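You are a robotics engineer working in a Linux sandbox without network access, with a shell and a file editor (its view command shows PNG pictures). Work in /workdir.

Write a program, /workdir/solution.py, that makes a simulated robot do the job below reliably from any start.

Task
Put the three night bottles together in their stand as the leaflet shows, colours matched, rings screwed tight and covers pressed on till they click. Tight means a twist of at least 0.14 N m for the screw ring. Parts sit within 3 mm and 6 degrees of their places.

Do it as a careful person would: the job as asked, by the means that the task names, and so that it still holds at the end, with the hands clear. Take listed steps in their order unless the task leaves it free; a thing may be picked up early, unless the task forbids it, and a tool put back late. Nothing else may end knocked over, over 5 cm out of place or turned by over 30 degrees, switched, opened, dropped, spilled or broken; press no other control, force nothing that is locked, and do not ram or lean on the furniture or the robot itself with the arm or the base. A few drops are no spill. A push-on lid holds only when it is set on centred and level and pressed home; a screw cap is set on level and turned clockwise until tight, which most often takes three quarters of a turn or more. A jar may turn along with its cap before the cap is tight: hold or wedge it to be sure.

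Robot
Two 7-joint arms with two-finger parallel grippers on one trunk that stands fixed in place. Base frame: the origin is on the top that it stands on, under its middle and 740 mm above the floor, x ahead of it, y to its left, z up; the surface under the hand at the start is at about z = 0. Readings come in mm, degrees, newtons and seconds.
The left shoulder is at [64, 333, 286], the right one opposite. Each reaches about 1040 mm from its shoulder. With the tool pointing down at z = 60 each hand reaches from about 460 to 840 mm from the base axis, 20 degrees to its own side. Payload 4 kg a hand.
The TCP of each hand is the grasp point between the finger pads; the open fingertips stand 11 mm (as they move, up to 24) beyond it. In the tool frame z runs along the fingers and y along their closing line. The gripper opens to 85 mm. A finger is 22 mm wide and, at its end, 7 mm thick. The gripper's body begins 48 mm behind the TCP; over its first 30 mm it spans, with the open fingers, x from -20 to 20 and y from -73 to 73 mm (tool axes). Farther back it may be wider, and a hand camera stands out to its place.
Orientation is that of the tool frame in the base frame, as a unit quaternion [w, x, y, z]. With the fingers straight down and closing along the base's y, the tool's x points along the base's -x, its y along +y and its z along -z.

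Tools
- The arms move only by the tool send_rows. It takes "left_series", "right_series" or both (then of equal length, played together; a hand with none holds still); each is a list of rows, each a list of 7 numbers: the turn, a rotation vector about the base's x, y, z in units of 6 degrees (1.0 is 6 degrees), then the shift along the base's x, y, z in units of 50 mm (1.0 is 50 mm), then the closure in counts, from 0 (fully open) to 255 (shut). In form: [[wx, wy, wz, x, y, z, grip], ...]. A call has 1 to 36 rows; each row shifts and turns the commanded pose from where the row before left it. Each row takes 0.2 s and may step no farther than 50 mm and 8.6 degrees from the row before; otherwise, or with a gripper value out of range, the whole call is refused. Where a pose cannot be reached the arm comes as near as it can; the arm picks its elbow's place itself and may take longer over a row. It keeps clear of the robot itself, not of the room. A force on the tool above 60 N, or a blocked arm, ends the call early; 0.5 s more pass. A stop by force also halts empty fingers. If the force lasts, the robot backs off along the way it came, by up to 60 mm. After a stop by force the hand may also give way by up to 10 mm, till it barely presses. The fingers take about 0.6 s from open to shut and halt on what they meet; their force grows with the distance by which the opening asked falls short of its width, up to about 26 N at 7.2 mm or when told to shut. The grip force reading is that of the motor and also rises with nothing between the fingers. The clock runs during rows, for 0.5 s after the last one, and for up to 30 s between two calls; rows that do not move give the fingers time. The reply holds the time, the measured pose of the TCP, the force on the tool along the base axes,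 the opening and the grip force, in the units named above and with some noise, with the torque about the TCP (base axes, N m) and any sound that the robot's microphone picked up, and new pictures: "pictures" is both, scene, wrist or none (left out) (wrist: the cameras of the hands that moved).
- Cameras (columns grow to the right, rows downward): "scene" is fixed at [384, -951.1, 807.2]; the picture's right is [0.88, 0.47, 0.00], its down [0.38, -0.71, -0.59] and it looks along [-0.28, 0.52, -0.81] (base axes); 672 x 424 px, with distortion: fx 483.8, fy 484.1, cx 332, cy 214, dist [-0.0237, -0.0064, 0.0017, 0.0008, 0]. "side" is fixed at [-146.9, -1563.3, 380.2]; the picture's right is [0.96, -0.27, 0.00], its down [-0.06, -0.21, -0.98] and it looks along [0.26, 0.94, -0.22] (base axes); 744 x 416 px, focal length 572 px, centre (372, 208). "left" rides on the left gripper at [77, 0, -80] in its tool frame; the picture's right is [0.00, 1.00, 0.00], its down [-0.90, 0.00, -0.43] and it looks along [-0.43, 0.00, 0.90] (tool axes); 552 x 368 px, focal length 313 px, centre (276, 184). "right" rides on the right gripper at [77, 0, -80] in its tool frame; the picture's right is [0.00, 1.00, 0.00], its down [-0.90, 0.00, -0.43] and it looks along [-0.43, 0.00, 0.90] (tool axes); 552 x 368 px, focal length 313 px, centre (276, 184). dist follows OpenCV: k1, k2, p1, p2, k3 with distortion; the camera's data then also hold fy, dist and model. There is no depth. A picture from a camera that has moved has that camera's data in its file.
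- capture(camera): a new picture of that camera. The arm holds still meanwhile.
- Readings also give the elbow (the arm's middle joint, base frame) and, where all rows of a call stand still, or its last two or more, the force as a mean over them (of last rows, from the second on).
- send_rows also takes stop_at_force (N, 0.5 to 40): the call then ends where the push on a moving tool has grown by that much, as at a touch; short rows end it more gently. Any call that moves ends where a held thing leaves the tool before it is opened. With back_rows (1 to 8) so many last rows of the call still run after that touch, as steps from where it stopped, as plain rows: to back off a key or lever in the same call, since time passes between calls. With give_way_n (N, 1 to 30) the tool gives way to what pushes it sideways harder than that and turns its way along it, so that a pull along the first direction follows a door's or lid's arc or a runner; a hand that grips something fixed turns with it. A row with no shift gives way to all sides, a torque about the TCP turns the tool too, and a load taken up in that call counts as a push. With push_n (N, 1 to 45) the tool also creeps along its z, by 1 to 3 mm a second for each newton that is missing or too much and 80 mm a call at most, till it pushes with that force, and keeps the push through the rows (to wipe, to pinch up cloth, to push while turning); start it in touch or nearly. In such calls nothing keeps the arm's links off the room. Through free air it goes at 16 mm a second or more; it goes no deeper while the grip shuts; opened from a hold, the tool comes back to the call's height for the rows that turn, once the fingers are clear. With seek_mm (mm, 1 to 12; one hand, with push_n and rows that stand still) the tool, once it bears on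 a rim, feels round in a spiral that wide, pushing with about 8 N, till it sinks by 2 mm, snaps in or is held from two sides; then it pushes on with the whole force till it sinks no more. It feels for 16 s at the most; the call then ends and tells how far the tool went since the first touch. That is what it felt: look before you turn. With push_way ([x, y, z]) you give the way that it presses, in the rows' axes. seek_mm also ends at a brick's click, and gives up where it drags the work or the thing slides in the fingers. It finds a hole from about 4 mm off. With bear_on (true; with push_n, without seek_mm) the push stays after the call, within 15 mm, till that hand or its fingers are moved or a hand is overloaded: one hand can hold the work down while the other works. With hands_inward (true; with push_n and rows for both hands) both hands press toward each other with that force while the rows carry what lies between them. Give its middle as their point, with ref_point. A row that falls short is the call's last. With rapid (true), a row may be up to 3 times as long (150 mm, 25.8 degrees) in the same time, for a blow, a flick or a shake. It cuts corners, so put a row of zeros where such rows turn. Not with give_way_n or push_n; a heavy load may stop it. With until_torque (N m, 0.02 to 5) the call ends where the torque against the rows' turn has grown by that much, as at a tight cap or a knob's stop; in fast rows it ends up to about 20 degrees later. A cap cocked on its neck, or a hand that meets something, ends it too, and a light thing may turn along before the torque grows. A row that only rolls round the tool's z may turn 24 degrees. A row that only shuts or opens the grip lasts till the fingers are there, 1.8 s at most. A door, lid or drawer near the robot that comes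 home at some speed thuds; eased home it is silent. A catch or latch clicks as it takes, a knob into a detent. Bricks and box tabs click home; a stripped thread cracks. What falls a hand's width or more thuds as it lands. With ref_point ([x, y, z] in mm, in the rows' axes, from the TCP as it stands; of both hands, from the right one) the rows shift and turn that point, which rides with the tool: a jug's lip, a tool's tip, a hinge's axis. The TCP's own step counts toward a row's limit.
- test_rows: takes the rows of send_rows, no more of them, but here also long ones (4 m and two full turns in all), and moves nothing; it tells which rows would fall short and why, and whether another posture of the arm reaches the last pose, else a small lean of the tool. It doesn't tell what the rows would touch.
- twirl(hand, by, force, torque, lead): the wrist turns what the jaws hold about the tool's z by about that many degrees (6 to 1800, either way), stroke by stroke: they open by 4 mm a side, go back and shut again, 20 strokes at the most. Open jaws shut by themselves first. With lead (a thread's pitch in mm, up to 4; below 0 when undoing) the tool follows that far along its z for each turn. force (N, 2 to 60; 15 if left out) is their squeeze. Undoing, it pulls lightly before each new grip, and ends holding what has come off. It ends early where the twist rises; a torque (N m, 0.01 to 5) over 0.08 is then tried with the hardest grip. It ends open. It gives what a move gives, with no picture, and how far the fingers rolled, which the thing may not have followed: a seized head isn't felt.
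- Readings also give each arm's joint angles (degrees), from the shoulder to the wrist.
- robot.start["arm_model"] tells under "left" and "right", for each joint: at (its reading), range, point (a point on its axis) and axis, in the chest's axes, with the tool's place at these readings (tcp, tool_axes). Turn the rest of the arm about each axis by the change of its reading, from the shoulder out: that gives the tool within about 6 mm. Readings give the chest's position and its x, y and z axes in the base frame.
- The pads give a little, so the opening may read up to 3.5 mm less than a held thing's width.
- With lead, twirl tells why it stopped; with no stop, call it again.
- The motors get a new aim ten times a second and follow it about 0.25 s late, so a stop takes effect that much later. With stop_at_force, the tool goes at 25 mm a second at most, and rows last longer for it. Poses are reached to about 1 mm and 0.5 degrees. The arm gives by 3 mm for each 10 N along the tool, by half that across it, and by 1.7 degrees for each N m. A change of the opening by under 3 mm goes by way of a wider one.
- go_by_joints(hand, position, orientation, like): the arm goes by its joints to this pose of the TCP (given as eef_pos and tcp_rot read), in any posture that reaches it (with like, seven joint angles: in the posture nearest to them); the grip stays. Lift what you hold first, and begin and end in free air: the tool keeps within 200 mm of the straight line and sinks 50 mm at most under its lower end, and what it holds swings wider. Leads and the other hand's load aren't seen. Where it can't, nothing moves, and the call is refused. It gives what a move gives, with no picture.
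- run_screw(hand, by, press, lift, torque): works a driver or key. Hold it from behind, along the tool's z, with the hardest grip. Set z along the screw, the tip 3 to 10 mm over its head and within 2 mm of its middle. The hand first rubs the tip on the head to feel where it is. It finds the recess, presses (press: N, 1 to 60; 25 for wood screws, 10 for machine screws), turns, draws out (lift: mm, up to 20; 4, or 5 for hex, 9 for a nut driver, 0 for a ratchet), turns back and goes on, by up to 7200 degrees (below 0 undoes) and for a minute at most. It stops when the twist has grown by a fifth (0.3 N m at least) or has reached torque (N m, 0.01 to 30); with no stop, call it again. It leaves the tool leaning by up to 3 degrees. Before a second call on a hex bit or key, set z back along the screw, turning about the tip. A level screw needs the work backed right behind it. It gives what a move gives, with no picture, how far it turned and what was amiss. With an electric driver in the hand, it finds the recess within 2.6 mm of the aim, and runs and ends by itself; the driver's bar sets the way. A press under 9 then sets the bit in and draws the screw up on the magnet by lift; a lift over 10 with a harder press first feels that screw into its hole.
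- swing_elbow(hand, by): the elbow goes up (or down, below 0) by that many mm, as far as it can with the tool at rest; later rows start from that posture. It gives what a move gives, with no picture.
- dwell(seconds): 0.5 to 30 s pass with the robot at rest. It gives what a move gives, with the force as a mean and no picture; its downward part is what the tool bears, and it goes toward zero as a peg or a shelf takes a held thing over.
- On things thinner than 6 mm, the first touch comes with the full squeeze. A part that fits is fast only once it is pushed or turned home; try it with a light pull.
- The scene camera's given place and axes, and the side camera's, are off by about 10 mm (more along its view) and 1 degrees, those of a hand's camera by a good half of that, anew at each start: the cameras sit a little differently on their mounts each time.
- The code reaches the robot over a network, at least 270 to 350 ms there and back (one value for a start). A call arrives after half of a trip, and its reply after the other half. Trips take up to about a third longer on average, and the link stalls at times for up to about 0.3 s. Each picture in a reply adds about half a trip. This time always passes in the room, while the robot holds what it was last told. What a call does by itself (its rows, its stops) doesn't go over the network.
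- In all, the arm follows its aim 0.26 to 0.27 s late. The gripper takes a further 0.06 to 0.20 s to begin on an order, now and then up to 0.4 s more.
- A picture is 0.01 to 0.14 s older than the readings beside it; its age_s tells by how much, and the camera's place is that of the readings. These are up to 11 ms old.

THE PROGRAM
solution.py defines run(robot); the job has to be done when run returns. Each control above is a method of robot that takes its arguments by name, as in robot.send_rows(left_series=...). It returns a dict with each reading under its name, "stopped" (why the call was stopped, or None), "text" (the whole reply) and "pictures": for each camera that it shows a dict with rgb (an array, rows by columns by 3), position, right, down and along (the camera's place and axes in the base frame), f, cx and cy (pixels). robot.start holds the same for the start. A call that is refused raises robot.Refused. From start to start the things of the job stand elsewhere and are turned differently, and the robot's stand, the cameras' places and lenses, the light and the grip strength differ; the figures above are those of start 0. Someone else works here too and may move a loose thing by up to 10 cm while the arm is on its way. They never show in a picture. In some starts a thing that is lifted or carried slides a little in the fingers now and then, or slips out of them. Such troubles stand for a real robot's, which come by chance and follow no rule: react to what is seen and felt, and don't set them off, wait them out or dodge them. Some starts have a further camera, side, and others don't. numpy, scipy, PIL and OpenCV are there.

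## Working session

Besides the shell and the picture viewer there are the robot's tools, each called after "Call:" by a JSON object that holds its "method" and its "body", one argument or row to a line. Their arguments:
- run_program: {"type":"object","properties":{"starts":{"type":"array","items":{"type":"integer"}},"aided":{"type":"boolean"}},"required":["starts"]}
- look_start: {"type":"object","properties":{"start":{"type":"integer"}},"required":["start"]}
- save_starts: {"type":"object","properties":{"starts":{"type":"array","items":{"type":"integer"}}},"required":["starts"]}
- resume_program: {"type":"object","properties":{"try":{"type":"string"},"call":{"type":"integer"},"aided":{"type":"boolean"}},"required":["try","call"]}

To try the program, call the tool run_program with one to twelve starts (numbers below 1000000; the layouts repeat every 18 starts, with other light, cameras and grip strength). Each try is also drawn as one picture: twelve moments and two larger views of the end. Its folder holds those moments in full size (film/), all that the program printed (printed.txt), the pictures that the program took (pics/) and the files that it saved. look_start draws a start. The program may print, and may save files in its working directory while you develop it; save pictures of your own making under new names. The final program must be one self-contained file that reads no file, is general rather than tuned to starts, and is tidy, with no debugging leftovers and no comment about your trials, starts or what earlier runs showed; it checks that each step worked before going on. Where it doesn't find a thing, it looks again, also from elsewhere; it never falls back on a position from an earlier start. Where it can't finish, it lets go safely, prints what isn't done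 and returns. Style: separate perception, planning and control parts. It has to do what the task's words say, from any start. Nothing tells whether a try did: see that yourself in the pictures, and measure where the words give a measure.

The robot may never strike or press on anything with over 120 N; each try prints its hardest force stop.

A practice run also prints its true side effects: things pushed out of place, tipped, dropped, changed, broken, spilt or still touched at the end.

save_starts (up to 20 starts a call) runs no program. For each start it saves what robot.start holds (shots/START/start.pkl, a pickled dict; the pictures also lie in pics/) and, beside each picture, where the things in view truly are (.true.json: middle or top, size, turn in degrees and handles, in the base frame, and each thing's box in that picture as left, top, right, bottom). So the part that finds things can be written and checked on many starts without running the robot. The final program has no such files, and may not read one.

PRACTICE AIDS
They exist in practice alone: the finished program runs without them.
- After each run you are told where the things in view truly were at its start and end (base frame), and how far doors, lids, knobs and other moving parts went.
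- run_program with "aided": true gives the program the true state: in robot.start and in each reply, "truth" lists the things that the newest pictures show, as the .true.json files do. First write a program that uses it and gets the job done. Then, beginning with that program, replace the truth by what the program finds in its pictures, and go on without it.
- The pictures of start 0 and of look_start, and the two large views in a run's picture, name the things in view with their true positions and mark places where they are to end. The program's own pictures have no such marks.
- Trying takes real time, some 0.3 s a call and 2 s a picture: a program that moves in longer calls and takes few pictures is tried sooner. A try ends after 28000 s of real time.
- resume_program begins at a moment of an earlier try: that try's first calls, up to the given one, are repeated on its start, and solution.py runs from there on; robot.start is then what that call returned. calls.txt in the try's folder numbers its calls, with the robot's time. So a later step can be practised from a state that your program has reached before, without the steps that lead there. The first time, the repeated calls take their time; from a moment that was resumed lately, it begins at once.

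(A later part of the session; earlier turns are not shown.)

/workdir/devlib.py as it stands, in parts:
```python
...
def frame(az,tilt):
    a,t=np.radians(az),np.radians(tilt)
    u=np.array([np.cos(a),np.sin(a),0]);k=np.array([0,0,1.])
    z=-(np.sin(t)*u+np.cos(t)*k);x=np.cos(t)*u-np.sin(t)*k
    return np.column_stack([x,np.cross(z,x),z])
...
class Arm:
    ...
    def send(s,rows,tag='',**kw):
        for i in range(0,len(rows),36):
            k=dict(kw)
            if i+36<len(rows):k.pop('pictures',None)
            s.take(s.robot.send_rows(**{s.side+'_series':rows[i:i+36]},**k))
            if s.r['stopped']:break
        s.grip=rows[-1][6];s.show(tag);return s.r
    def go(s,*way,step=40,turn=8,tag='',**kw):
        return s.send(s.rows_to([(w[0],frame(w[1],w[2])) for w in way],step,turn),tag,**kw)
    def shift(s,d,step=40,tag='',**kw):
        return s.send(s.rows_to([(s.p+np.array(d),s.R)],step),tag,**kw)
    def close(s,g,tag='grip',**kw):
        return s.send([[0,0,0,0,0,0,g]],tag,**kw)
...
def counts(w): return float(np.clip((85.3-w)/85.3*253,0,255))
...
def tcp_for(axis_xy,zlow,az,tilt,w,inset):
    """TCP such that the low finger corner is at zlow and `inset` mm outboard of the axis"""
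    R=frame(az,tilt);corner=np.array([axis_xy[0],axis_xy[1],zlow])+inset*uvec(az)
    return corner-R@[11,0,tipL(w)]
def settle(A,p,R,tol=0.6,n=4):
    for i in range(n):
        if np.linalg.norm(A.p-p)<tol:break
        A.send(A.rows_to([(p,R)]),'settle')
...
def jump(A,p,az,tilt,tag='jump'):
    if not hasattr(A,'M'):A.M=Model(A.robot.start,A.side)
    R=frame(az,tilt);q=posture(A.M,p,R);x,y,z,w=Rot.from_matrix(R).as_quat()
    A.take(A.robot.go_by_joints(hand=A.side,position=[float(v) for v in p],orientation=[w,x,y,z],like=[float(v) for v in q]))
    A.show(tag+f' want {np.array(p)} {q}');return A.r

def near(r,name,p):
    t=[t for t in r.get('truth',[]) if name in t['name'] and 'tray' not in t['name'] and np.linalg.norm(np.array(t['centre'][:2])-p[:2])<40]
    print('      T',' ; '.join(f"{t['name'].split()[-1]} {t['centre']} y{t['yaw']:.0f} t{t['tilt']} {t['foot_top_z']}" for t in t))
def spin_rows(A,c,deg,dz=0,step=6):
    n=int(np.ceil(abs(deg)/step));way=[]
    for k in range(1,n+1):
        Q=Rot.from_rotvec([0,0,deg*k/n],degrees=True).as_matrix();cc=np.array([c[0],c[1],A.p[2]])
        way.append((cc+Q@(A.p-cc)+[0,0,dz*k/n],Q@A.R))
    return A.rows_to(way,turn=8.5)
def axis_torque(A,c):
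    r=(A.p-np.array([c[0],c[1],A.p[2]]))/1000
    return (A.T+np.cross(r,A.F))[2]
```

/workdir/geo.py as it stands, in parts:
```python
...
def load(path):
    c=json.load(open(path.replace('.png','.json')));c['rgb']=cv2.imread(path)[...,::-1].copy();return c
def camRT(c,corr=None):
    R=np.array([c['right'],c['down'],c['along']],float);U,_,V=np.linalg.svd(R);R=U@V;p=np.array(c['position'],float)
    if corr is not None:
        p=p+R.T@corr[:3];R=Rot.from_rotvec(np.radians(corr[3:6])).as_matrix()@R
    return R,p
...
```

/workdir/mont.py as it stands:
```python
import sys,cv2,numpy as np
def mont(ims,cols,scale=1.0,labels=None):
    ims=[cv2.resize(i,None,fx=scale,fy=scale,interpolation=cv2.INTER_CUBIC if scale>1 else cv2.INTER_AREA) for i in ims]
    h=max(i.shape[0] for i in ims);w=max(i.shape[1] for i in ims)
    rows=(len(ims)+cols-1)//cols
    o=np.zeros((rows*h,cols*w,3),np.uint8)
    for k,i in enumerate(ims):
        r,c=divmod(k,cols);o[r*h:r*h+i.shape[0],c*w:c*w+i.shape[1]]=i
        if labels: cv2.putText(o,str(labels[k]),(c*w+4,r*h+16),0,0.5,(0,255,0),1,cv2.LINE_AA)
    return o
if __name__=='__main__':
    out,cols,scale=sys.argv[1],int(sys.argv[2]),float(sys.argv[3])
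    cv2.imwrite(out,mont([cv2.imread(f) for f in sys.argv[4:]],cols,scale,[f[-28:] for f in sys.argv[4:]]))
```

Call:
{"method": "resume_program", "body": {
  "try": "007_start0",
  "call": 87,
  "aided": true
}}

```text
start 0: the program ran to its end; ended at 265 s after 28 calls; force stops 0; side effects: night ring is still touched; picture: runs/010_start0/film.png
truly, at the start (base frame, mm): bottle stand middle [185.0, -344.0, 16.0], turned -98.0 degrees; night bottle middle [170.0, -54.0, 57.0], turned -90.0 degrees; vent tube middle [261.0, 23.0, 55.0], turned -90.0 degrees; silicone teat middle [122.0, -556.0, 23.0], turned -90.0 degrees; night bottle middle [170.0, -130.0, 57.0], turned -90.0 degrees; vent tube middle [262.0, -53.0, 55.0], turned -90.0 degrees; silicone teat middle [122.0, -632.0, 23.0], turned -90.0 degrees; night bottle middle [169.0, 22.0, 57.0], turned -90.0 degrees; vent tube middle [262.0, -129.0, 55.0], turned -90.0 degrees; silicone teat middle [121.0, -708.0, 23.0], turned -90.0 degrees; screw ring middle [196.0, -708.0, 14.0], turned 90.0 degrees; teat cover middle [272.0, -632.0, 28.0], turned 90.0 degrees; screw ring middle [197.0, -556.0, 14.0], turned 90.0 degrees; teat cover middle [271.0, -708.0, 28.0], turned 90.0 degrees; screw ring middle [197.0, -632.0, 14.0], turned 90.0 degrees; teat cover middle [272.0, -556.0, 28.0], turned 90.0 degrees
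truly, at the end (base frame, mm): bottle stand middle [185.0, -344.0, 16.0], turned -98.0 degrees; night bottle middle [170.0, -54.0, 57.0], turned -90.0 degrees; vent tube middle [261.0, 23.0, 55.0], turned -90.0 degrees; silicone teat middle [185.0, -342.0, 135.0], turned -134.0 degrees; night bottle middle [185.0, -343.0, 60.0], turned 43.0 degrees; silicone teat middle [122.0, -632.0, 23.0], turned -90.0 degrees; night bottle middle [169.0, 22.0, 57.0], turned -90.0 degrees; vent tube middle [185.0, -343.0, 81.0], turned 61.0 degrees; silicone teat middle [122.0, -708.0, 23.0], turned -90.0 degrees; screw ring middle [197.0, -708.0, 14.0], turned 90.0 degrees; teat cover middle [272.0, -632.0, 28.0], turned 90.0 degrees; screw ring middle [185.0, -343.0, 112.0], turned -67.0 degrees; teat cover middle [271.0, -708.0, 28.0], turned 90.0 degrees; screw ring middle [197.0, -632.0, 14.0], turned 90.0 degrees; teat cover middle [272.0, -556.0, 28.0], turned 90.0 degrees; ring tray middle [197.0, -632.0, 6.0], turned -90.0 degrees
 asked; the commanded pose is now the measured one
      T stand [185.0, -344.0, 16.0] y-98 t0 [0.0, 32.0] ; teat [185.0, -343.0, 135.0] y-123 t0 [116.0, 154.0] ; bottle [185.0, -343.0, 61.0] y54 t0 [8.0, 113.0] ; tube [185.0, -343.0, 82.0] y72 t0 [38.0, 125.0] ; ring [185.0, -343.0, 112.0] y-46 t0 [102.0, 122.0]
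    tz -0.020750000000000005
[254.1] right push p=[ 193.2 -344.2  112.3] azt=[-3.44 26.73] q=[ -8.   21.2  -3.  136.    1.6  49.6   0.4] F=[ 0.7  0.3 15.8] T=[ 0.02  0.07 -0.01] w=47.9 gf=25.9 stop=None
[255.3] right turn 16 0.2 p=[ 193.7 -344.3  112.6] azt=[-4.64 26.77] q=[ -8.6  21.2  -2.7 135.9   1.1  49.7   0.4] F=[1.  0.3 1.3] T=[ 0.   -0.05 -0.01] w=47.9 gf=25.4 stop=stopped in row 3 (right hand): the torque grew by the amount asked; the commanded pose is now the measured one
      T stand [185.0, -344.0, 16.0] y-98 t0 [0.0, 32.0] ; teat [185.0, -343.0, 135.0] y-123 t0 [116.0, 154.0] ; bottle [185.0, -343.0, 61.0] y54 t0 [8.0, 113.0] ; tube [185.0, -343.0, 82.0] y72 t0 [38.0, 125.0] ; ring [185.0, -343.0, 112.0] y-47 t0 [102.0, 122.0]
    tz -0.007089999999999992
[257.1] right push p=[ 193.8 -344.3  112.3] azt=[-4.63 26.99] q=[ -8.6  21.5  -2.7 135.7   1.1  49.8   0.4] F=[ 0.6  0.6 16. ] T=[ 0.02  0.1  -0.03] w=47.9 gf=25.5 stop=None
[259.5] right turn 16 0.25 p=[ 193.7 -345.3  112.2] azt=[-12.36  27.21] q=[-11.4  21.5  -1.  135.8  -1.7  49.9  -0.4] F=[ 0.6 -0.3  0.8] T=[ 0.01 -0.02  0.  ] w=47.9 gf=25.6 stop=stopped in row 5 (right hand): the torque grew by the amount asked; the commanded pose is now the measured one
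      T stand [185.0, -344.0, 16.0] y-98 t0 [0.0, 32.0] ; teat [185.0, -342.0, 135.0] y-127 t0 [116.0, 154.0] ; bottle [185.0, -343.0, 61.0] y51 t0 [8.0, 113.0] ; tube [185.0, -343.0, 82.0] y68 t0 [38.0, 125.0] ; ring [185.0, -343.0, 112.0] y-55 t0 [102.0, 122.0]
    tz -0.0018299999999999896
[261.3] right push p=[ 193.8 -345.3  111.9] azt=[-12.25  27.43] q=[-11.4  21.8  -1.  135.6  -1.6  50.1  -0.3] F=[ 0.9  0.  15.3] T=[-0.01  0.1   0.02] w=47.9 gf=25.5 stop=None
[264.6] right turn 16 0.3 p=[ 193.  -346.7  111.9] azt=[-23.98  27.5 ] q=[-15.7  21.5   1.7 136.3  -5.8  49.7  -1.5] F=[ 1.5 -0.4 15.9] T=[0.04 0.11 0.06] w=47.9 gf=25.5 stop=None
      T stand [185.0, -344.0, 16.0] y-98 t0 [0.0, 32.0] ; teat [185.0, -342.0, 135.0] y-134 t0 [116.0, 154.0] ; bottle [185.0, -343.0, 60.0] y43 t0 [8.0, 113.0] ; tube [185.0, -343.0, 81.0] y61 t0 [38.0, 125.0] ; ring [185.0, -343.0, 112.0] y-67 t0 [102.0, 122.0]
    tz 0.06084999999999998
```

```bash
cd /workdir; cat runs/010_start0/printed.txt | grep -v "push p=" | sed -e 's/T stand.*; bottle/bottle/' -e 's/; tube.*; ring/ring/' -e 's/q=.*F=/F=/' | cut -c1-170 | head -54
```

```text
[216.4] right turn 3 0.04 p=[ 191.2 -338.1  113. ] azt=[37.6 25.3] F=[-0.1 -0.4  0.5] T=[ 0.03 -0.11 -0.04] w=47.9 gf=25.7 stop=stopped in row 3 (right hand): the torque 
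      bottle [185.0, -343.0, 61.0] y91 t0 [8.0, 113.0] ring [184.0, -343.0, 112.0] y-5 t0 [102.0, 123.0]
    tz -0.04189
[219.5] right turn 3 0.06 p=[ 191.  -338.1  112.9] azt=[36.74 25.35] F=[0.1 0.4 0.6] T=[ 0.02 -0.03  0.03] w=47.9 gf=26.2 stop=stopped in row 3 (right hand): the torque g
      bottle [184.0, -344.0, 61.0] y91 t0 [8.0, 113.0] ring [184.0, -343.0, 112.0] y-5 t0 [102.0, 123.0]
    tz 0.031810000000000005
[223.0] right turn 3 0.08 p=[ 191.4 -339.   113. ] azt=[32.22 25.56] F=[1.1 0.6 0.1] T=[ 0.01 -0.05 -0.01] w=47.9 gf=26.0 stop=stopped in row 3 (right hand): the torque g
      bottle [184.0, -344.0, 61.0] y86 t0 [8.0, 113.0] ring [184.0, -344.0, 112.0] y-10 t0 [102.0, 123.0]
    tz -0.011659999999999997
[226.8] right turn 3 0.1 p=[ 191.7 -339.3  113. ] azt=[27.35 25.52] F=[ 0.9 -0.4  0.6] T=[ 0.01 -0.04  0.02] w=47.9 gf=25.2 stop=stopped in row 4 (right hand): the torque
      bottle [184.0, -344.0, 61.0] y81 t0 [8.0, 113.0] ring [184.0, -343.0, 112.0] y-15 t0 [102.0, 123.0]
    tz 0.013090000000000015
[231.8] right turn 3 0.13 p=[ 193.  -341.5  112.8] azt=[15.11 25.59] F=[ 0.3 -0.3  3.4] T=[-0.01  0.02  0.1 ] w=47.9 gf=25.9 stop=None
      bottle [184.0, -344.0, 61.0] y69 t0 [8.0, 113.0] ring [185.0, -344.0, 112.0] y-27 t0 [102.0, 123.0]
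    tz 0.09685
[234.9] right turn 8 0.08 p=[ 193.5 -341.6  112.8] azt=[14.76 25.58] F=[0.5 0.  1.4] T=[ 0.   -0.05  0.02] w=47.9 gf=25.6 stop=stopped in row 2 (right hand): the torque g
      bottle [185.0, -344.0, 61.0] y69 t0 [8.0, 113.0] ring [185.0, -344.0, 112.0] y-28 t0 [102.0, 123.0]
    tz 0.01880000000000001
[237.8] right turn 8 0.1 p=[ 193.3 -341.2  113. ] azt=[14.04 25.69] F=[-0.6  0.3  0.4] T=[0.03 0.02 0.01] w=47.9 gf=25.9 stop=stopped in row 2 (right hand): the torque gr
      bottle [185.0, -343.0, 61.0] y68 t0 [8.0, 113.0] ring [185.0, -343.0, 112.0] y-28 t0 [102.0, 123.0]
    tz 0.01417000000000001
[240.9] right turn 8 0.13 p=[ 193.6 -341.2  113. ] azt=[13.08 25.77] F=[ 1.3 -0.8  0.8] T=[ 0.01 -0.05  0.05] w=47.9 gf=25.6 stop=stopped in row 3 (right hand): the torqu
      bottle [185.0, -343.0, 61.0] y67 t0 [8.0, 113.0] ring [185.0, -343.0, 112.0] y-29 t0 [102.0, 123.0]
    tz 0.03947999999999999
[244.5] right turn 8 0.16 p=[ 193.4 -341.9  113. ] azt=[ 9.31 25.94] F=[-0.4  0.1  1. ] T=[ 0.03 -0.04 -0.04] w=47.9 gf=25.3 stop=stopped in row 3 (right hand): the torqu
      bottle [185.0, -344.0, 61.0] y64 t0 [8.0, 113.0] ring [185.0, -343.0, 112.0] y-33 t0 [102.0, 123.0]
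    tz -0.03831999999999999
[249.2] right turn 8 0.2 p=[ 193.1 -343.8  112.6] azt=[-2.44 26.14] F=[ 0.5 -1.6  6.7] T=[-0.02 -0.03  0.07] w=47.9 gf=25.7 stop=None
      bottle [184.0, -343.0, 61.0] y53 t0 [8.0, 113.0] ring [185.0, -343.0, 112.0] y-45 t0 [102.0, 123.0]
    tz 0.05694000000000002
[252.2] right turn 16 0.16 p=[ 193.1 -344.2  112.5] azt=[-3.44 26.51] F=[ 0.3 -0.1  1.1] T=[ 0.04 -0.05 -0.02] w=47.9 gf=25.1 stop=stopped in row 3 (right hand): the torq
      bottle [185.0, -343.0, 61.0] y54 t0 [8.0, 113.0] ring [185.0, -343.0, 112.0] y-46 t0 [102.0, 122.0]
    tz -0.020750000000000005
[255.3] right turn 16 0.2 p=[ 193.7 -344.3  112.6] azt=[-4.64 26.77] F=[1.  0.3 1.3] T=[ 0.   -0.05 -0.01] w=47.9 gf=25.4 stop=stopped in row 3 (right hand): the torque g
      bottle [185.0, -343.0, 61.0] y54 t0 [8.0, 113.0] ring [185.0, -343.0, 112.0] y-47 t0 [102.0, 122.0]
    tz -0.007089999999999992
[259.5] right turn 16 0.25 p=[ 193.7 -345.3  112.2] azt=[-12.36  27.21] F=[ 0.6 -0.3  0.8] T=[ 0.01 -0.02  0.  ] w=47.9 gf=25.6 stop=stopped in row 5 (right hand): the to
      bottle [185.0, -343.0, 61.0] y51 t0 [8.0, 113.0] ring [185.0, -343.0, 112.0] y-55 t0 [102.0, 122.0]
    tz -0.0018299999999999896
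[264.6] right turn 16 0.3 p=[ 193.  -346.7  111.9] azt=[-23.98  27.5 ] F=[ 1.5 -0.4 15.9] T=[0.04 0.11 0.06] w=47.9 gf=25.5 stop=None
      bottle [185.0, -343.0, 60.0] y43 t0 [8.0, 113.0] ring [185.0, -343.0, 112.0] y-67 t0 [102.0, 122.0]
    tz 0.06084999999999998
```

```bash
cd /workdir; cat > solution.py <<'E'
import sys,os,pickle
sys.path.insert(0,'/workdir')
from devlib import *
def run(robot):
    R=Arm(robot,'right',255);c=(185,-343.5)
    still=lambda n:[[0,0,0,0,0,0,R.grip]]*n
    R.close(counts(62))
    p=tcp_for(c,115,40,25,42.6,2);R.go((p,40,25));settle(R,p,frame(40,25),0.7,3)
    for tq in (0.04,0.06,0.08):
        R.send(spin_rows(R,c,-12,step=2),f'air {tq}',until_torque=tq)
        R.go((p,40,25))
    settle(R,p,frame(40,25),0.7,3)
    R.close(255,pictures='wrist')
    for push,tqs in ((35,(0.15,0.2,0.25,0.3,0.35,0.4,0.45,0.5)),(45,(0.5,0.6,0.7))):
      for tq in tqs:
        R.send(still(7),'push',push_n=push,push_way=[0,0,-1])
        R.send(spin_rows(R,c,-20,step=2),f'turn {push} {tq}',push_n=push,push_way=[0,0,-1],until_torque=tq,pictures='wrist');near(R.r,'',R.p);print('    tz',axis_torque(R,c))
        if not R.r['stopped']:break
E
```

```text
(no output)
```

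Call:
{"method": "resume_program", "body": {
  "try": "007_start0",
  "call": 87,
  "aided": true
}}

```text
start 0: the program ran to its end; ended at 277 s after 35 calls; force stops 0; side effects: night ring is still touched; picture: runs/011_start0/film.png
truly, at the start (base frame, mm): bottle stand middle [185.0, -344.0, 16.0], turned -98.0 degrees; night bottle middle [170.0, -54.0, 57.0], turned -90.0 degrees; vent tube middle [261.0, 23.0, 55.0], turned -90.0 degrees; silicone teat middle [122.0, -556.0, 23.0], turned -90.0 degrees; night bottle middle [170.0, -130.0, 57.0], turned -90.0 degrees; vent tube middle [262.0, -53.0, 55.0], turned -90.0 degrees; silicone teat middle [122.0, -632.0, 23.0], turned -90.0 degrees; night bottle middle [169.0, 22.0, 57.0], turned -90.0 degrees; vent tube middle [262.0, -129.0, 55.0], turned -90.0 degrees; silicone teat middle [121.0, -708.0, 23.0], turned -90.0 degrees; screw ring middle [196.0, -708.0, 14.0], turned 90.0 degrees; teat cover middle [272.0, -632.0, 28.0], turned 90.0 degrees; screw ring middle [197.0, -556.0, 14.0], turned 90.0 degrees; teat cover middle [271.0, -708.0, 28.0], turned 90.0 degrees; screw ring middle [197.0, -632.0, 14.0], turned 90.0 degrees; teat cover middle [272.0, -556.0, 28.0], turned 90.0 degrees
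truly, at the end (base frame, mm): bottle stand middle [185.0, -344.0, 16.0], turned -98.0 degrees; night bottle middle [170.0, -54.0, 57.0], turned -90.0 degrees; vent tube middle [261.0, 23.0, 55.0], turned -90.0 degrees; silicone teat middle [184.0, -344.0, 135.0], turned -104.0 degrees; night bottle middle [184.0, -344.0, 60.0], turned 73.0 degrees; silicone teat middle [122.0, -632.0, 23.0], turned -90.0 degrees; night bottle middle [169.0, 22.0, 57.0], turned -90.0 degrees; vent tube middle [184.0, -344.0, 81.0], turned 90.0 degrees; silicone teat middle [122.0, -708.0, 23.0], turned -90.0 degrees; screw ring middle [197.0, -708.0, 14.0], turned 90.0 degrees; teat cover middle [272.0, -632.0, 28.0], turned 90.0 degrees; screw ring middle [184.0, -344.0, 112.0], turned -37.0 degrees; teat cover middle [271.0, -708.0, 28.0], turned 90.0 degrees; screw ring middle [197.0, -632.0, 14.0], turned 90.0 degrees; teat cover middle [272.0, -556.0, 28.0], turned 90.0 degrees; vent tray middle [212.0, -53.0, 43.0], turned -90.0 degrees
8 t0 [0.0, 32.0] ; teat [186.0, -344.0, 135.0] y-93 t0 [116.0, 154.0] ; bottle [186.0, -344.0, 60.0] y84 t0 [8.0, 113.0] ; tube [186.0, -344.0, 81.0] y101 t0 [38.0, 125.0] ; ring [186.0, -344.0, 112.0] y-26 t0 [102.0, 122.0]
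    tz 0.039880000000000006
[266.1] right push p=[ 187.4 -343.5  137.1] azt=[15.45 28.18] q=[ -0.6  17.4  -7.2 135.    7.7  56.    2.8] F=[-0.2  0.  43.5] T=[0.03 0.07 0.  ] w=42.1 gf=25.8 stop=None
[267.4] right turn 45 0.5 p=[ 186.9 -343.8  138. ] azt=[14.46 28.24] q=[ -1.   17.2  -6.9 135.    7.3  56.1   2.8] F=[-0.8  0.6  6.2] T=[0.04 0.03 0.02] w=42.4 gf=25.6 stop=stopped in row 3 (right hand): the torque grew by the amount asked; the commanded pose is now the measured one
      T stand [185.0, -344.0, 16.0] y-98 t0 [0.0, 32.0] ; teat [185.0, -344.0, 135.0] y-94 t0 [116.0, 154.0] ; bottle [185.0, -344.0, 60.0] y83 t0 [8.0, 113.0] ; tube [185.0, -344.0, 81.0] y101 t0 [38.0, 125.0] ; ring [185.0, -344.0, 112.0] y-27 t0 [102.0, 122.0]
    tz 0.020899999999999995
[269.8] right push p=[ 186.9 -343.5  137.1] azt=[14.41 28.64] q=[ -0.8  17.8  -6.9 134.8   7.4  56.3   2.4] F=[ 0.1 -0.4 43.4] T=[-0.02  0.13  0.01] w=42.4 gf=25.9 stop=None
[271.2] right turn 45 0.6 p=[ 186.3 -343.7  137.9] azt=[13.18 28.81] q=[ -1.3  17.7  -6.5 134.6   6.9  56.6   2.5] F=[-0.2  0.6  6.4] T=[ 0.02 -0.02  0.01] w=42.4 gf=25.7 stop=stopped in row 3 (right hand): the torque grew by the amount asked; the commanded pose is now the measured one
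      T stand [185.0, -344.0, 16.0] y-98 t0 [0.0, 32.0] ; teat [184.0, -344.0, 135.0] y-95 t0 [116.0, 154.0] ; bottle [184.0, -344.0, 60.0] y82 t0 [8.0, 113.0] ; tube [184.0, -344.0, 81.0] y99 t0 [38.0, 125.0] ; ring [184.0, -344.0, 112.0] y-28 t0 [102.0, 122.0]
    tz 0.01074000000000001
[273.5] right push p=[ 186.5 -343.4  137.5] azt=[13.1  29.29] q=[ -1.1  18.3  -6.5 134.4   6.9  56.7   2.2] F=[-0.8 -1.2 43.3] T=[-0.02  0.12  0.  ] w=42.4 gf=25.9 stop=None
[276.4] right turn 45 0.7 p=[ 186.5 -344.2  137.9] azt=[ 4.14 29.32] q=[ -4.4  18.3  -4.2 133.9   4.   57.2   1.2] F=[1.6 0.2 6.6] T=[ 0.   -0.04  0.02] w=42.4 gf=26.0 stop=stopped in row 7 (right hand): the torque grew by the amount asked; the commanded pose is now the measured one
      T stand [185.0, -344.0, 16.0] y-98 t0 [0.0, 32.0] ; teat [184.0, -344.0, 135.0] y-104 t0 [116.0, 154.0] ; bottle [184.0, -344.0, 60.0] y73 t0 [8.0, 113.0] ; tube [184.0, -344.0, 81.0] y90 t0 [38.0, 125.0] ; ring [184.0, -344.0, 112.0] y-37 t0 [102.0, 122.0]
    tz 0.02141999999999998
```

```bash
cd /workdir; cat runs/011_start0/printed.txt | grep -v -e settle -e "tz" | sed -e 's/T stand.*; bottle/bottle/' -e 's/; tube.*; ring/ring/' -e 's/q=.*F=/F=/' | cut -c1-150 | head -54
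```

```text
[214.7] right grip p=[ 191.6 -337.8  112.8] azt=[39.87 25.25] F=[-0.2  0.2 -0.2] T=[-0.01 -0.03 -0.03] w=62.1 gf=0.1 stop=None
[215.7] right  p=[ 184.9 -342.5  140.6] azt=[39.96 24.66] F=[-0.7 -1.1 -0.3] T=[0.   0.01 0.  ] w=62.1 gf=0.0 stop=None
[218.8] right air 0.04 p=[ 185.4 -343.4  136.5] azt=[28.09 25.46] F=[ 0.4 -0.3 -0.4] T=[0.01 0.01 0.01] w=62.1 gf=0.1 stop=None
[220.0] right  p=[ 185.1 -342.5  138.3] azt=[40.11 24.92] F=[-0.1  0.2  0.2] T=[-0.01  0.05  0.01] w=62.1 gf=0.2 stop=None
[222.0] right air 0.06 p=[ 186.3 -343.4  138.9] azt=[27.98 25.  ] F=[-0.7 -0.7 -0.3] T=[0.03 0.03 0.01] w=62.1 gf=0.1 stop=None
[223.2] right  p=[ 185.6 -342.4  138.8] azt=[40.27 25.08] F=[ 0.4  0.3 -0.1] T=[-0.01 -0.01  0.03] w=62.1 gf=0.1 stop=None
[225.2] right air 0.08 p=[ 185.3 -342.9  138.8] azt=[27.85 24.87] F=[-0.2  0.7 -0.7] T=[-0.03 -0.02 -0.03] w=62.1 gf=0.1 stop=None
[226.5] right  p=[ 185.  -342.3  138.8] azt=[40.24 24.95] F=[ 0.9 -0.4  0.6] T=[ 0.   -0.03  0.02] w=62.1 gf=0.1 stop=None
[231.5] right grip p=[ 185.6 -343.1  138.7] azt=[39.5  25.02] F=[0.9 0.7 0. ] T=[ 0.03 -0.03  0.03] w=42.1 gf=25.6 stop=None
[233.9] right push p=[ 185.7 -342.9  137.9] azt=[39.57 25.33] F=[-2.2 -1.4 33.3] T=[-0.01  0.06  0.01] w=42.1 gf=25.9 stop=None
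[235.2] right turn 35 0.15 p=[ 186.2 -342.8  138.4] azt=[38.39 25.45] F=[-0.1 -0.1  3.1] T=[ 0.03 -0.1  -0.02] w=42.1 gf=25.9 stop=stopped in row 3 (r
      bottle [186.0, -344.0, 61.0] y94 t0 [8.0, 113.0] ring [186.0, -343.0, 112.0] y-3 t1 [102.0, 123.0]
[237.6] right push p=[ 186.3 -342.5  137.8] azt=[38.37 25.76] F=[-0.9 -1.8 34.8] T=[ 0.02  0.03 -0.01] w=42.1 gf=25.3 stop=None
[239.0] right turn 35 0.2 p=[ 186.4 -342.8  138.3] azt=[35.9  25.72] F=[-0.4 -0.3  4.9] T=[ 0.07 -0.05 -0.04] w=42.1 gf=25.4 stop=stopped in row 3 (ri
      bottle [186.0, -344.0, 61.0] y94 t0 [8.0, 113.0] ring [186.0, -344.0, 112.0] y-6 t0 [102.0, 123.0]
[241.4] right push p=[ 186.5 -342.9  137.8] azt=[35.8  26.07] F=[-0.3 -0.6 33.2] T=[-0.04  0.07  0.03] w=42.1 gf=25.5 stop=None
[245.4] right turn 35 0.25 p=[ 186.6 -343.6  138. ] azt=[20.35 25.85] F=[-0.5 -0.1  5.2] T=[0.03 0.01 0.  ] w=42.1 gf=25.9 stop=stopped in row 10 (rig
      bottle [186.0, -344.0, 61.0] y88 t0 [8.0, 113.0] ring [186.0, -344.0, 112.0] y-21 t0 [102.0, 122.0]
[247.8] right push p=[ 186.7 -343.4  137.5] azt=[20.39 26.22] F=[-1.  -1.4 36.7] T=[0.01 0.02 0.03] w=42.1 gf=25.7 stop=None
[249.0] right turn 35 0.3 p=[ 186.7 -343.4  137.9] azt=[19.65 26.29] F=[ 0.4 -0.7  5.4] T=[ 0.04 -0.05  0.02] w=42.1 gf=25.9 stop=stopped in row 2 (ri
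      bottle [186.0, -344.0, 60.0] y88 t0 [8.0, 113.0] ring [186.0, -344.0, 112.0] y-22 t0 [102.0, 122.0]
[251.4] right push p=[ 186.7 -343.2  137.5] azt=[19.69 26.56] F=[ 0.1 -1.1 36.1] T=[-0.03  0.04  0.01] w=42.1 gf=25.9 stop=None
[252.6] right turn 35 0.35 p=[ 186.6 -343.3  137.9] azt=[18.98 26.76] F=[1.  0.3 5.2] T=[ 0.   -0.02  0.06] w=42.1 gf=25.9 stop=stopped in row 3 (righ
      bottle [185.0, -344.0, 60.0] y87 t0 [8.0, 113.0] ring [185.0, -344.0, 112.0] y-23 t0 [102.0, 122.0]
[255.0] right push p=[ 186.6 -343.2  137.5] azt=[18.9  27.03] F=[-1.  -1.3 33.1] T=[0.01 0.02 0.01] w=42.1 gf=25.8 stop=None
[256.2] right turn 35 0.4 p=[ 186.7 -343.4  137.9] azt=[18.03 27.08] F=[ 0.7 -0.1  6.5] T=[ 0.04 -0.03  0.01] w=42.1 gf=26.1 stop=stopped in row 3 (ri
      bottle [185.0, -344.0, 60.0] y86 t0 [8.0, 113.0] ring [185.0, -344.0, 112.0] y-23 t0 [102.0, 122.0]
[258.6] right push p=[ 186.9 -343.3  137.5] azt=[18.17 27.45] F=[ 0.3 -0.2 35.1] T=[0.03 0.04 0.  ] w=42.1 gf=26.3 stop=None
[259.9] right turn 35 0.45 p=[ 187.  -343.6  138. ] azt=[16.98 27.52] F=[-0.5 -1.3  5.8] T=[0.05 0.01 0.  ] w=42.1 gf=26.1 stop=stopped in row 3 (righ
      bottle [186.0, -344.0, 60.0] y85 t0 [8.0, 113.0] ring [186.0, -344.0, 112.0] y-25 t0 [102.0, 122.0]
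[262.3] right push p=[ 187.2 -343.7  137.6] azt=[16.99 27.87] F=[-0.7 -0.3 34. ] T=[ 0.03  0.07 -0.02] w=42.1 gf=25.7 stop=None
[263.7] right turn 35 0.5 p=[ 187.5 -343.9  138. ] azt=[15.53 27.8 ] F=[-0.3  0.   5.5] T=[ 0.03 -0.04  0.04] w=42.1 gf=26.3 stop=stopped in row 3 (ri
      bottle [186.0, -344.0, 60.0] y84 t0 [8.0, 113.0] ring [186.0, -344.0, 112.0] y-26 t0 [102.0, 122.0]
[266.1] right push p=[ 187.4 -343.5  137.1] azt=[15.45 28.18] F=[-0.2  0.  43.5] T=[0.03 0.07 0.  ] w=42.1 gf=25.8 stop=None
[267.4] right turn 45 0.5 p=[ 186.9 -343.8  138. ] azt=[14.46 28.24] F=[-0.8  0.6  6.2] T=[0.04 0.03 0.02] w=42.4 gf=25.6 stop=stopped in row 3 (right
      bottle [185.0, -344.0, 60.0] y83 t0 [8.0, 113.0] ring [185.0, -344.0, 112.0] y-27 t0 [102.0, 122.0]
[269.8] right push p=[ 186.9 -343.5  137.1] azt=[14.41 28.64] F=[ 0.1 -0.4 43.4] T=[-0.02  0.13  0.01] w=42.4 gf=25.9 stop=None
[271.2] right turn 45 0.6 p=[ 186.3 -343.7  137.9] azt=[13.18 28.81] F=[-0.2  0.6  6.4] T=[ 0.02 -0.02  0.01] w=42.4 gf=25.7 stop=stopped in row 3 (ri
      bottle [184.0, -344.0, 60.0] y82 t0 [8.0, 113.0] ring [184.0, -344.0, 112.0] y-28 t0 [102.0, 122.0]
[273.5] right push p=[ 186.5 -343.4  137.5] azt=[13.1  29.29] F=[-0.8 -1.2 43.3] T=[-0.02  0.12  0.  ] w=42.4 gf=25.9 stop=None
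[276.4] right turn 45 0.7 p=[ 186.5 -344.2  137.9] azt=[ 4.14 29.32] F=[1.6 0.2 6.6] T=[ 0.   -0.04  0.02] w=42.4 gf=26.0 stop=stopped in row 7 (right
      bottle [184.0, -344.0, 60.0] y73 t0 [8.0, 113.0] ring [184.0, -344.0, 112.0] y-37 t0 [102.0, 122.0]
```

```bash
cd /workdir; tail -1 runs/011_start0/calls.txt; cat > solution.py <<'E'
import sys,os,pickle
sys.path.insert(0,'/workdir')
from devlib import *
def run(robot):
    R=Arm(robot,'right',255);c=(185,-344)
    still=lambda n:[[0,0,0,0,0,0,R.grip]]*n
    R.close(counts(64));R.shift((0,0,110),pictures='wrist')
    src=(271.5,-708);az=-70;tilt=25;w=48;zlow=18
    p=tcp_for(src,zlow,az,tilt,w,6)
    jump(R,[p[0],p[1],250],az,tilt)
    R.go((p+[0,0,50],az,tilt),pictures='wrist',tag='above')
    R.go((p,az,tilt),step=15);settle(R,p,frame(az,tilt),1,2)
    R.close(255,pictures='wrist');near(R.r,'',R.p)
    off=R.R.T@(np.array([*src,4])-R.p)
    R.go(([p[0],p[1],250],az,tilt),step=25,pictures='wrist',tag='lifted');near(R.r,'',R.p)
    az=-6;p=np.array([*c,113.5])-frame(az,tilt)@off
    jump(R,[p[0],p[1],250],az,tilt)
    R.go((p+[0,0,20],az,tilt),step=15,stop_at_force=4,pictures='wrist');settle(R,p+[0,0,20],frame(az,tilt),1,2)
    R.go((p+[0,0,-3],az,tilt),step=3,stop_at_force=4,pictures='wrist',tag='down');near(R.r,'',R.p);print('   rel',R.p-p)
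    for push in (6,10,14,18,22,26,30,35):
        R.send(still(6),f'push {push}',push_n=push,push_way=[0,0,-1],pictures='wrist');near(R.r,'',R.p);print('   rel',R.p-p)
    print(R.r.keys())
E
```

```text
122 276.4 s send_rows
```

Call:
{"method": "resume_program", "body": {
  "try": "011_start0",
  "call": 122,
  "aided": true
}}

```text
start 0: the program ran to its end; ended at 322 s after 20 calls; force stops 0; side effects: night ring is still touched; night hood is still touched; picture: runs/012_start0/film.png
truly, at the start (base frame, mm): bottle stand middle [185.0, -344.0, 16.0], turned -98.0 degrees; night bottle middle [170.0, -54.0, 57.0], turned -90.0 degrees; vent tube middle [261.0, 23.0, 55.0], turned -90.0 degrees; silicone teat middle [122.0, -556.0, 23.0], turned -90.0 degrees; night bottle middle [170.0, -130.0, 57.0], turned -90.0 degrees; vent tube middle [262.0, -53.0, 55.0], turned -90.0 degrees; silicone teat middle [122.0, -632.0, 23.0], turned -90.0 degrees; night bottle middle [169.0, 22.0, 57.0], turned -90.0 degrees; vent tube middle [262.0, -129.0, 55.0], turned -90.0 degrees; silicone teat middle [121.0, -708.0, 23.0], turned -90.0 degrees; screw ring middle [196.0, -708.0, 14.0], turned 90.0 degrees; teat cover middle [272.0, -632.0, 28.0], turned 90.0 degrees; screw ring middle [197.0, -556.0, 14.0], turned 90.0 degrees; teat cover middle [271.0, -708.0, 28.0], turned 90.0 degrees; screw ring middle [197.0, -632.0, 14.0], turned 90.0 degrees; teat cover middle [272.0, -556.0, 28.0], turned 90.0 degrees
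truly, at the end (base frame, mm): bottle stand middle [185.0, -344.0, 16.0], turned -98.0 degrees; night bottle middle [170.0, -54.0, 57.0], turned -90.0 degrees; vent tube middle [261.0, 23.0, 55.0], turned -90.0 degrees; silicone teat middle [185.0, -343.0, 135.0], turned -101.0 degrees; night bottle middle [185.0, -344.0, 60.0], turned 76.0 degrees; silicone teat middle [122.0, -632.0, 23.0], turned -90.0 degrees; night bottle middle [169.0, 22.0, 57.0], turned -90.0 degrees; vent tube middle [185.0, -343.0, 81.0], turned 94.0 degrees; silicone teat middle [122.0, -708.0, 23.0], turned -90.0 degrees; screw ring middle [197.0, -708.0, 14.0], turned 90.0 degrees; teat cover middle [272.0, -632.0, 28.0], turned 90.0 degrees; screw ring middle [185.0, -344.0, 112.0], turned -34.0 degrees; teat cover middle [185.0, -344.0, 137.0], turned 159.0 degrees; screw ring middle [197.0, -632.0, 14.0], turned 90.0 degrees; teat cover middle [272.0, -556.0, 28.0], turned 90.0 degrees; vent tray middle [212.0, -53.0, 43.0], turned -90.0 degrees
.07] q=[ -5.9  13.5  -0.1 134.9   0.4  56.8  -0.6] F=[ 0.2 -0.8 22.1] T=[-0.01  0.13  0.01] w=47.7 gf=24.8 stop=None
      T stand [185.0, -344.0, 16.0] y-98 t0 [0.0, 32.0] ; teat [185.0, -343.0, 135.0] y-102 t0 [116.0, 154.0] ; bottle [185.0, -344.0, 60.0] y75 t0 [8.0, 113.0] ; tube [185.0, -343.0, 81.0] y93 t0 [38.0, 125.0] ; ring [185.0, -343.0, 112.0] y-35 t0 [101.0, 122.0] ; cover [185.0, -343.0, 137.0] y157 t0 [114.0, 161.0]
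   rel [ 0.7  -0.11 -2.79]
[317.1] right push 26 p=[ 190.5 -344.1  146.9] azt=[-5.99 25.07] q=[ -5.9  13.6  -0.1 134.9   0.4  56.7  -0.7] F=[ 0.4  0.4 25.4] T=[-0.05  0.17 -0.01] w=47.7 gf=24.1 stop=None
      T stand [185.0, -344.0, 16.0] y-98 t0 [0.0, 32.0] ; teat [185.0, -343.0, 135.0] y-102 t0 [116.0, 154.0] ; bottle [185.0, -343.0, 60.0] y75 t0 [8.0, 113.0] ; tube [185.0, -343.0, 81.0] y93 t0 [38.0, 125.0] ; ring [185.0, -343.0, 112.0] y-34 t0 [101.0, 122.0] ; cover [185.0, -343.0, 137.0] y158 t0 [113.0, 161.0]
   rel [ 0.7  -0.11 -3.19]
[319.2] right push 30 p=[ 190.5 -344.   137.1] azt=[-6.02 24.96] q=[ -6.   15.    0.  135.9   0.4  54.   -0.5] F=[ 0.2  1.  18.6] T=[ 0.05  0.02 -0.01] w=47.9 gf=25.4 stop=None
      T stand [185.0, -344.0, 16.0] y-98 t0 [0.0, 32.0] ; teat [185.0, -343.0, 135.0] y-101 t0 [116.0, 154.0] ; bottle [185.0, -344.0, 60.0] y76 t0 [8.0, 113.0] ; tube [185.0, -343.0, 81.0] y93 t0 [38.0, 125.0] ; ring [185.0, -344.0, 112.0] y-34 t0 [102.0, 122.0] ; cover [185.0, -344.0, 137.0] y159 t0 [114.0, 161.0]
   rel [  0.7   -0.01 -12.99]
[321.4] right push 35 p=[ 190.6 -344.   133.3] azt=[-5.97 25.31] q=[ -5.7  16.    0.  136.    0.6  53.4  -0.9] F=[ 0.2 -0.1 34.7] T=[-0.11  0.17  0.01] w=47.9 gf=25.1 stop=None
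      T stand [185.0, -344.0, 16.0] y-98 t0 [0.0, 32.0] ; teat [185.0, -343.0, 135.0] y-101 t0 [116.0, 154.0] ; bottle [185.0, -344.0, 60.0] y76 t0 [8.0, 113.0] ; tube [185.0, -343.0, 81.0] y94 t0 [38.0, 125.0] ; ring [185.0, -344.0, 112.0] y-34 t0 [101.0, 122.0] ; cover [185.0, -344.0, 137.0] y159 t0 [113.0, 161.0]
   rel [  0.8   -0.01 -16.79]
dict_keys(['stopped', 'text', 'time', 'left_eef_pos', 'left_tcp_rot', 'left_wrist_force', 'left_mean force', 'left_ft_torque', 'left_width', 'left_grip_force', 'left_joint angles', 'left_elbow', 'right_eef_pos', 'right_tcp_rot', 'right_wrist_force', 'right_mean force', 'right_ft_torque', 'right_width', 'right_grip_force', 'right_joint angles', 'right_elbow', "right joints allow a turn about the tool's z of", 'chest position', 'chest axes', 'truth', 'pictures'])
```

```bash
cd /workdir; cat runs/012_start0/printed.txt | grep -v -e settle -e "tz" | sed -e 's/T stand.*; ring/ring/' -e 's/q=.*F=/F=/' | cut -c1-190 | head -54;  python3 mont.py view/a.png 4 0.8 $(ls runs/012_start0/pics/*.png | grep -v 000_ | grep -v -e scene -e side | tail -14 | head -8)
```

```text
[278.2] right grip p=[ 186.3 -344.2  137.5] azt=[ 4.11 29.32] F=[-0.2  0.2 -0.2] T=[-0.01 -0.03 -0.03] w=64.5 gf=0.1 stop=None
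[279.6] right  p=[ 186.6 -345.9  247.7] azt=[ 4.14 28.85] F=[-0.7 -1.   0. ] T=[0. 0. 0.] w=64.5 gf=0.0 stop=None
[283.4] right jump want [ 273.02 -712.19  250.  ] [-63.09  38.85   0.    66.5   -2.96  99.47  -6.75] p=[ 273.1 -712.7  249.8] azt=[-70.17  25.18] F=[ 1.1 -0.7  0.2] T=[ 0.03 -0.03  0.03] w=6
[285.1] right above p=[ 273.4 -711.3   89.1] azt=[-70.06  25.29] F=[ 0.6 -1.2  0.1] T=[0.06 0.04 0.04] w=64.5 gf=0.0 stop=None
[286.9] right  p=[ 272.7 -711.4   42. ] azt=[-70.01  24.44] F=[ 0.4 -0.8 -0.1] T=[0.03 0.03 0.03] w=64.5 gf=0.1 stop=None
[289.7] right grip p=[ 273.5 -712.3   40.6] azt=[-70.02  24.93] F=[-0.1 -0.4 -0.9] T=[ 0.    0.   -0.02] w=48.5 gf=25.3 stop=None
      T cover [272.0, -707.0, 28.0] y90 t0 [4.0, 51.0]
[292.4] right lifted p=[ 271.7 -713.9  250.6] azt=[-69.92  25.19] F=[ 0.3 -0.3 -0.6] T=[ 0.04  0.04 -0.02] w=48.5 gf=26.1 stop=None
      T cover [270.0, -709.0, 237.0] y90 t0 [214.0, 261.0]
[296.1] right jump want [ 189.8  -343.99  250.  ] [ -6.36   0.16   0.   123.94   0.16  80.89   0.31] p=[ 189.4 -343.8  250. ] azt=[-5.87 25.09] F=[ 0.4  0.1 -0.3] T=[ 0.   -0.02  0.02] w=48.
[300.2] right  p=[ 190.  -343.4  169.1] azt=[-5.98 25.2 ] F=[-0.3  0.  -0.3] T=[ 0.02 -0.01  0.02] w=48.5 gf=26.1 stop=None
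[304.0] right down p=[ 190.5 -343.9  150.7] azt=[-6.   24.85] F=[ 0.1 -0.9  0. ] T=[ 0.01 -0.02 -0.01] w=48.5 gf=25.8 stop=stopped in row 8 (right hand): the force on the tool changed by as 
      heard: snap
      ring [185.0, -344.0, 112.0] y-37 t0 [102.0, 123.0] ; cover [185.0, -343.0, 138.0] y154 t1 [114.0, 161.0]
   rel [0.7  0.09 0.61]
[306.1] right push 6 p=[ 190.7 -344.   150.4] azt=[-6.02 24.96] F=[ 0.9 -1.1  6.1] T=[0.02 0.05 0.01] w=48.5 gf=25.7 stop=None
      ring [185.0, -344.0, 112.0] y-37 t0 [102.0, 123.0] ; cover [185.0, -344.0, 137.0] y154 t0 [114.0, 161.0]
   rel [ 0.9  -0.01  0.31]
[308.4] right push 10 p=[ 190.7 -343.5  150.4] azt=[-5.99 24.96] F=[ 0.9 -1.7  8.7] T=[-0.02  0.06  0.03] w=48.5 gf=25.7 stop=None
      ring [185.0, -343.0, 112.0] y-37 t0 [101.0, 123.0] ; cover [185.0, -343.0, 137.0] y154 t1 [114.0, 161.0]
   rel [0.9  0.49 0.31]
[310.5] right push 14 p=[ 190.9 -344.1  149.9] azt=[-6.13 24.96] F=[-0.8  0.  12.7] T=[-0.04  0.07 -0.04] w=48.5 gf=25.8 stop=None
      ring [185.0, -344.0, 112.0] y-36 t0 [102.0, 122.0] ; cover [185.0, -344.0, 137.0] y155 t0 [114.0, 161.0]
   rel [ 1.1  -0.11 -0.19]
[312.7] right push 18 p=[ 190.2 -343.9  148.7] azt=[-6.08 24.95] F=[-0.3 -1.2 15.6] T=[-0.09  0.05 -0.04] w=47.9 gf=25.3 stop=None
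      ring [185.0, -344.0, 112.0] y-35 t0 [101.0, 122.0] ; cover [184.0, -344.0, 137.0] y156 t0 [114.0, 161.0]
   rel [ 0.4   0.09 -1.39]
[314.9] right push 22 p=[ 190.5 -344.1  147.3] azt=[-6.13 25.07] F=[ 0.2 -0.8 22.1] T=[-0.01  0.13  0.01] w=47.7 gf=24.8 stop=None
      ring [185.0, -343.0, 112.0] y-35 t0 [101.0, 122.0] ; cover [185.0, -343.0, 137.0] y157 t0 [114.0, 161.0]
   rel [ 0.7  -0.11 -2.79]
[317.1] right push 26 p=[ 190.5 -344.1  146.9] azt=[-5.99 25.07] F=[ 0.4  0.4 25.4] T=[-0.05  0.17 -0.01] w=47.7 gf=24.1 stop=None
      ring [185.0, -343.0, 112.0] y-34 t0 [101.0, 122.0] ; cover [185.0, -343.0, 137.0] y158 t0 [113.0, 161.0]
   rel [ 0.7  -0.11 -3.19]
[319.2] right push 30 p=[ 190.5 -344.   137.1] azt=[-6.02 24.96] F=[ 0.2  1.  18.6] T=[ 0.05  0.02 -0.01] w=47.9 gf=25.4 stop=None
      ring [185.0, -344.0, 112.0] y-34 t0 [102.0, 122.0] ; cover [185.0, -344.0, 137.0] y159 t0 [114.0, 161.0]
   rel [  0.7   -0.01 -12.99]
[321.4] right push 35 p=[ 190.6 -344.   133.3] azt=[-5.97 25.31] F=[ 0.2 -0.1 34.7] T=[-0.11  0.17  0.01] w=47.9 gf=25.1 stop=None
      ring [185.0, -344.0, 112.0] y-34 t0 [101.0, 122.0] ; cover [185.0, -344.0, 137.0] y159 t0 [113.0, 161.0]
   rel [  0.8   -0.01 -16.79]
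dict_keys(['stopped', 'text', 'time', 'left_eef_pos', 'left_tcp_rot', 'left_wrist_force', 'left_mean force', 'left_ft_torque', 'left_width', 'left_grip_force', 'left_joint angles', 'left_elb
```

View /workdir/view/a.png

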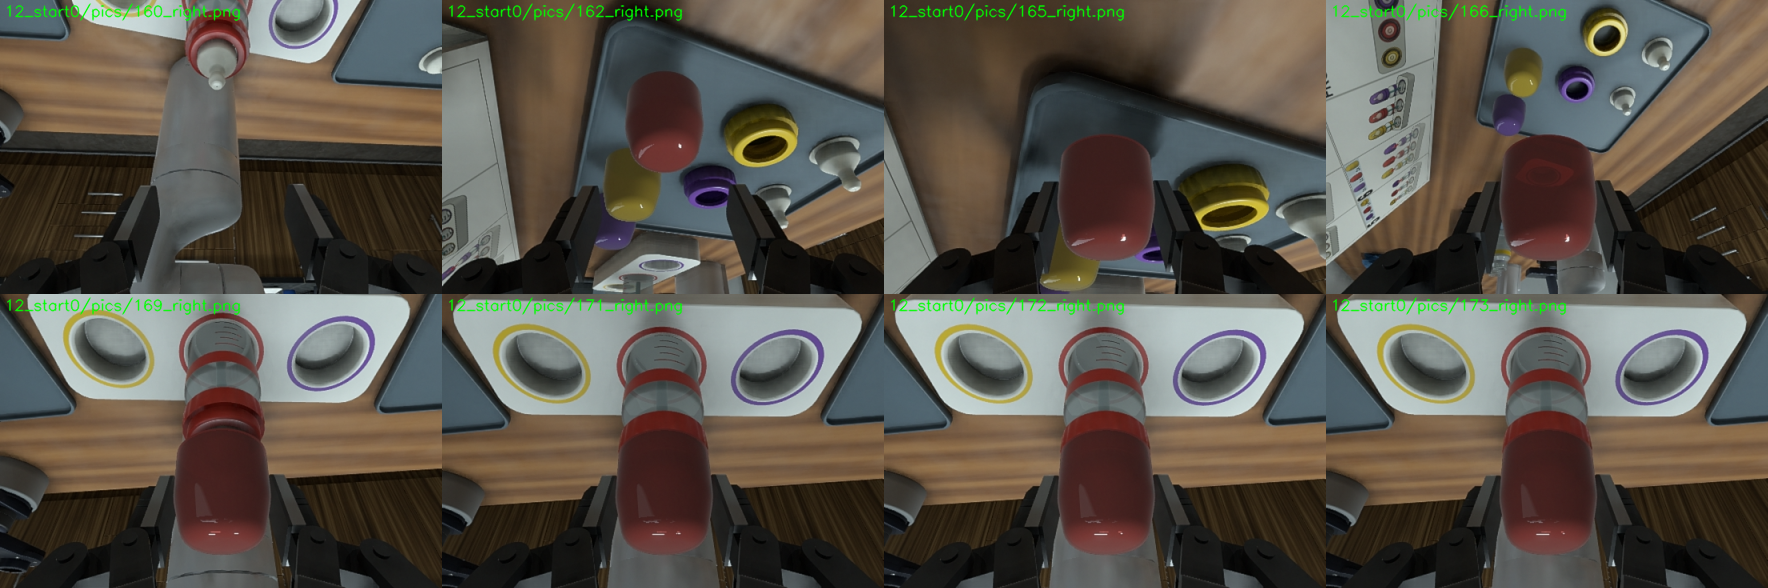

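```bash
cd /workdir; cat >> geo.py <<'E'
def projd(c,X):
    R,p=camRT(c);Y=(np.asarray(X,float)-p)@R.T;x=Y[...,0]/Y[...,2];y=Y[...,1]/Y[...,2]
    k1,k2,p1,p2,k3=c.get('dist',[0]*5);r2=x*x+y*y;s=1+k1*r2+k2*r2*r2+k3*r2**3
    xd=x*s+2*p1*x*y+p2*(r2+2*x*x);yd=y*s+p1*(r2+2*y*y)+2*p2*x*y
    return np.stack([xd*c['f']+c['cx'],yd*c.get('fy',c['f'])+c['cy']],-1)
def plane_view(c,o,a,b,ar,br,s,tick=50):
    A,B=np.meshgrid(np.arange(ar[0],ar[1],1/s),np.arange(br[1],br[0],-1/s))
    X=np.array(o)+A[...,None]*np.array(a)+B[...,None]*np.array(b)
    uv=projd(c,X).astype(np.float32)-.5
    im=cv2.remap(c['rgb'][...,::-1],uv[...,0],uv[...,1],cv2.INTER_CUBIC)
    im=np.clip((im/255.)**0.6*270,0,255).astype(np.uint8);ov=im.copy()
    for k in range(-2000,2000,tick):
        if br[0]<k<br[1]: y=int((br[1]-k)*s);cv2.line(ov,(0,y),(im.shape[1],y),(0,255,0));cv2.putText(im,str(k),(2,y-2),0,.4,(0,255,0))
        if ar[0]<k<ar[1]: x=int((k-ar[0])*s);cv2.line(ov,(x,0),(x,im.shape[0]),(0,255,0));cv2.putText(im,str(k),(x+2,12),0,.4,(0,255,0))
    return cv2.addWeighted(im,.75,ov,.25,0)
E
python3 -c "
from geo import *
from mont import mont
import pickle
ims=[]
for s,cam,ax in((0,'side',(-1,0,0)),(1,'side',(-1,0,0)),(8,'side',(-1,0,0)),(14,'side',(0,1,0)),(3,'side',(0,1,0))):
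    st=pickle.load(open(f'shots/{s}/start.pkl','rb'));c=st['pictures'][cam];print(s,c['position'],st['right_eef_pos'])
    ims.append(plane_view(c,st['right_eef_pos'],ax,(0,0,1),(-110,130),(-30,260),2,20))
c=pickle.load(open('shots/8/start.pkl','rb'))['pictures']['side'];ims.append(plane_view(c,(0,0,0),(1,0,0),(0,0,1),(-250,230),(-30,550),1))
c=pickle.load(open('shots/14/start.pkl','rb'))['pictures']['scene'];ims.append(plane_view(c,(0,0,90),(1,0,0),(0,1,0),(-120,120),(-140,140),2,20))
c=pickle.load(open('shots/16/start.pkl','rb'))['pictures']['scene'];ims.append(plane_view(c,(0,0,90),(1,0,0),(0,1,0),(-120,120),(-140,140),2,20))
cv2.imwrite('view/a.png',mont(ims,4))
ims=[]
for s in range(18):
    c=pickle.load(open(f'shots/{s}/start.pkl','rb'))['pictures']['scene'];ims.append(plane_view(c,(0,490*(s==7),0),(0,-1,0),(1,0,0),(-300,950),(-100,700),.4,100))
cv2.imwrite('view/b.png',mont(ims,4,labels=range(18)))
"
```

```text
0 [ -146.9 -1563.3   380.2] [72.4, -805.1, 288.3]
1 [   73.6 -1194.5   494.9] [62.4, -677.1, 315.8]
8 [  520.  -1536.9   531.3] [62.0, -676.6, 314.1]
14 [-536.6 -893.4  495.6] [64.6, -801.8, 305.7]
3 [-1221.6 -1207.7   620.1] [61.7, -675.7, 318.9]
```

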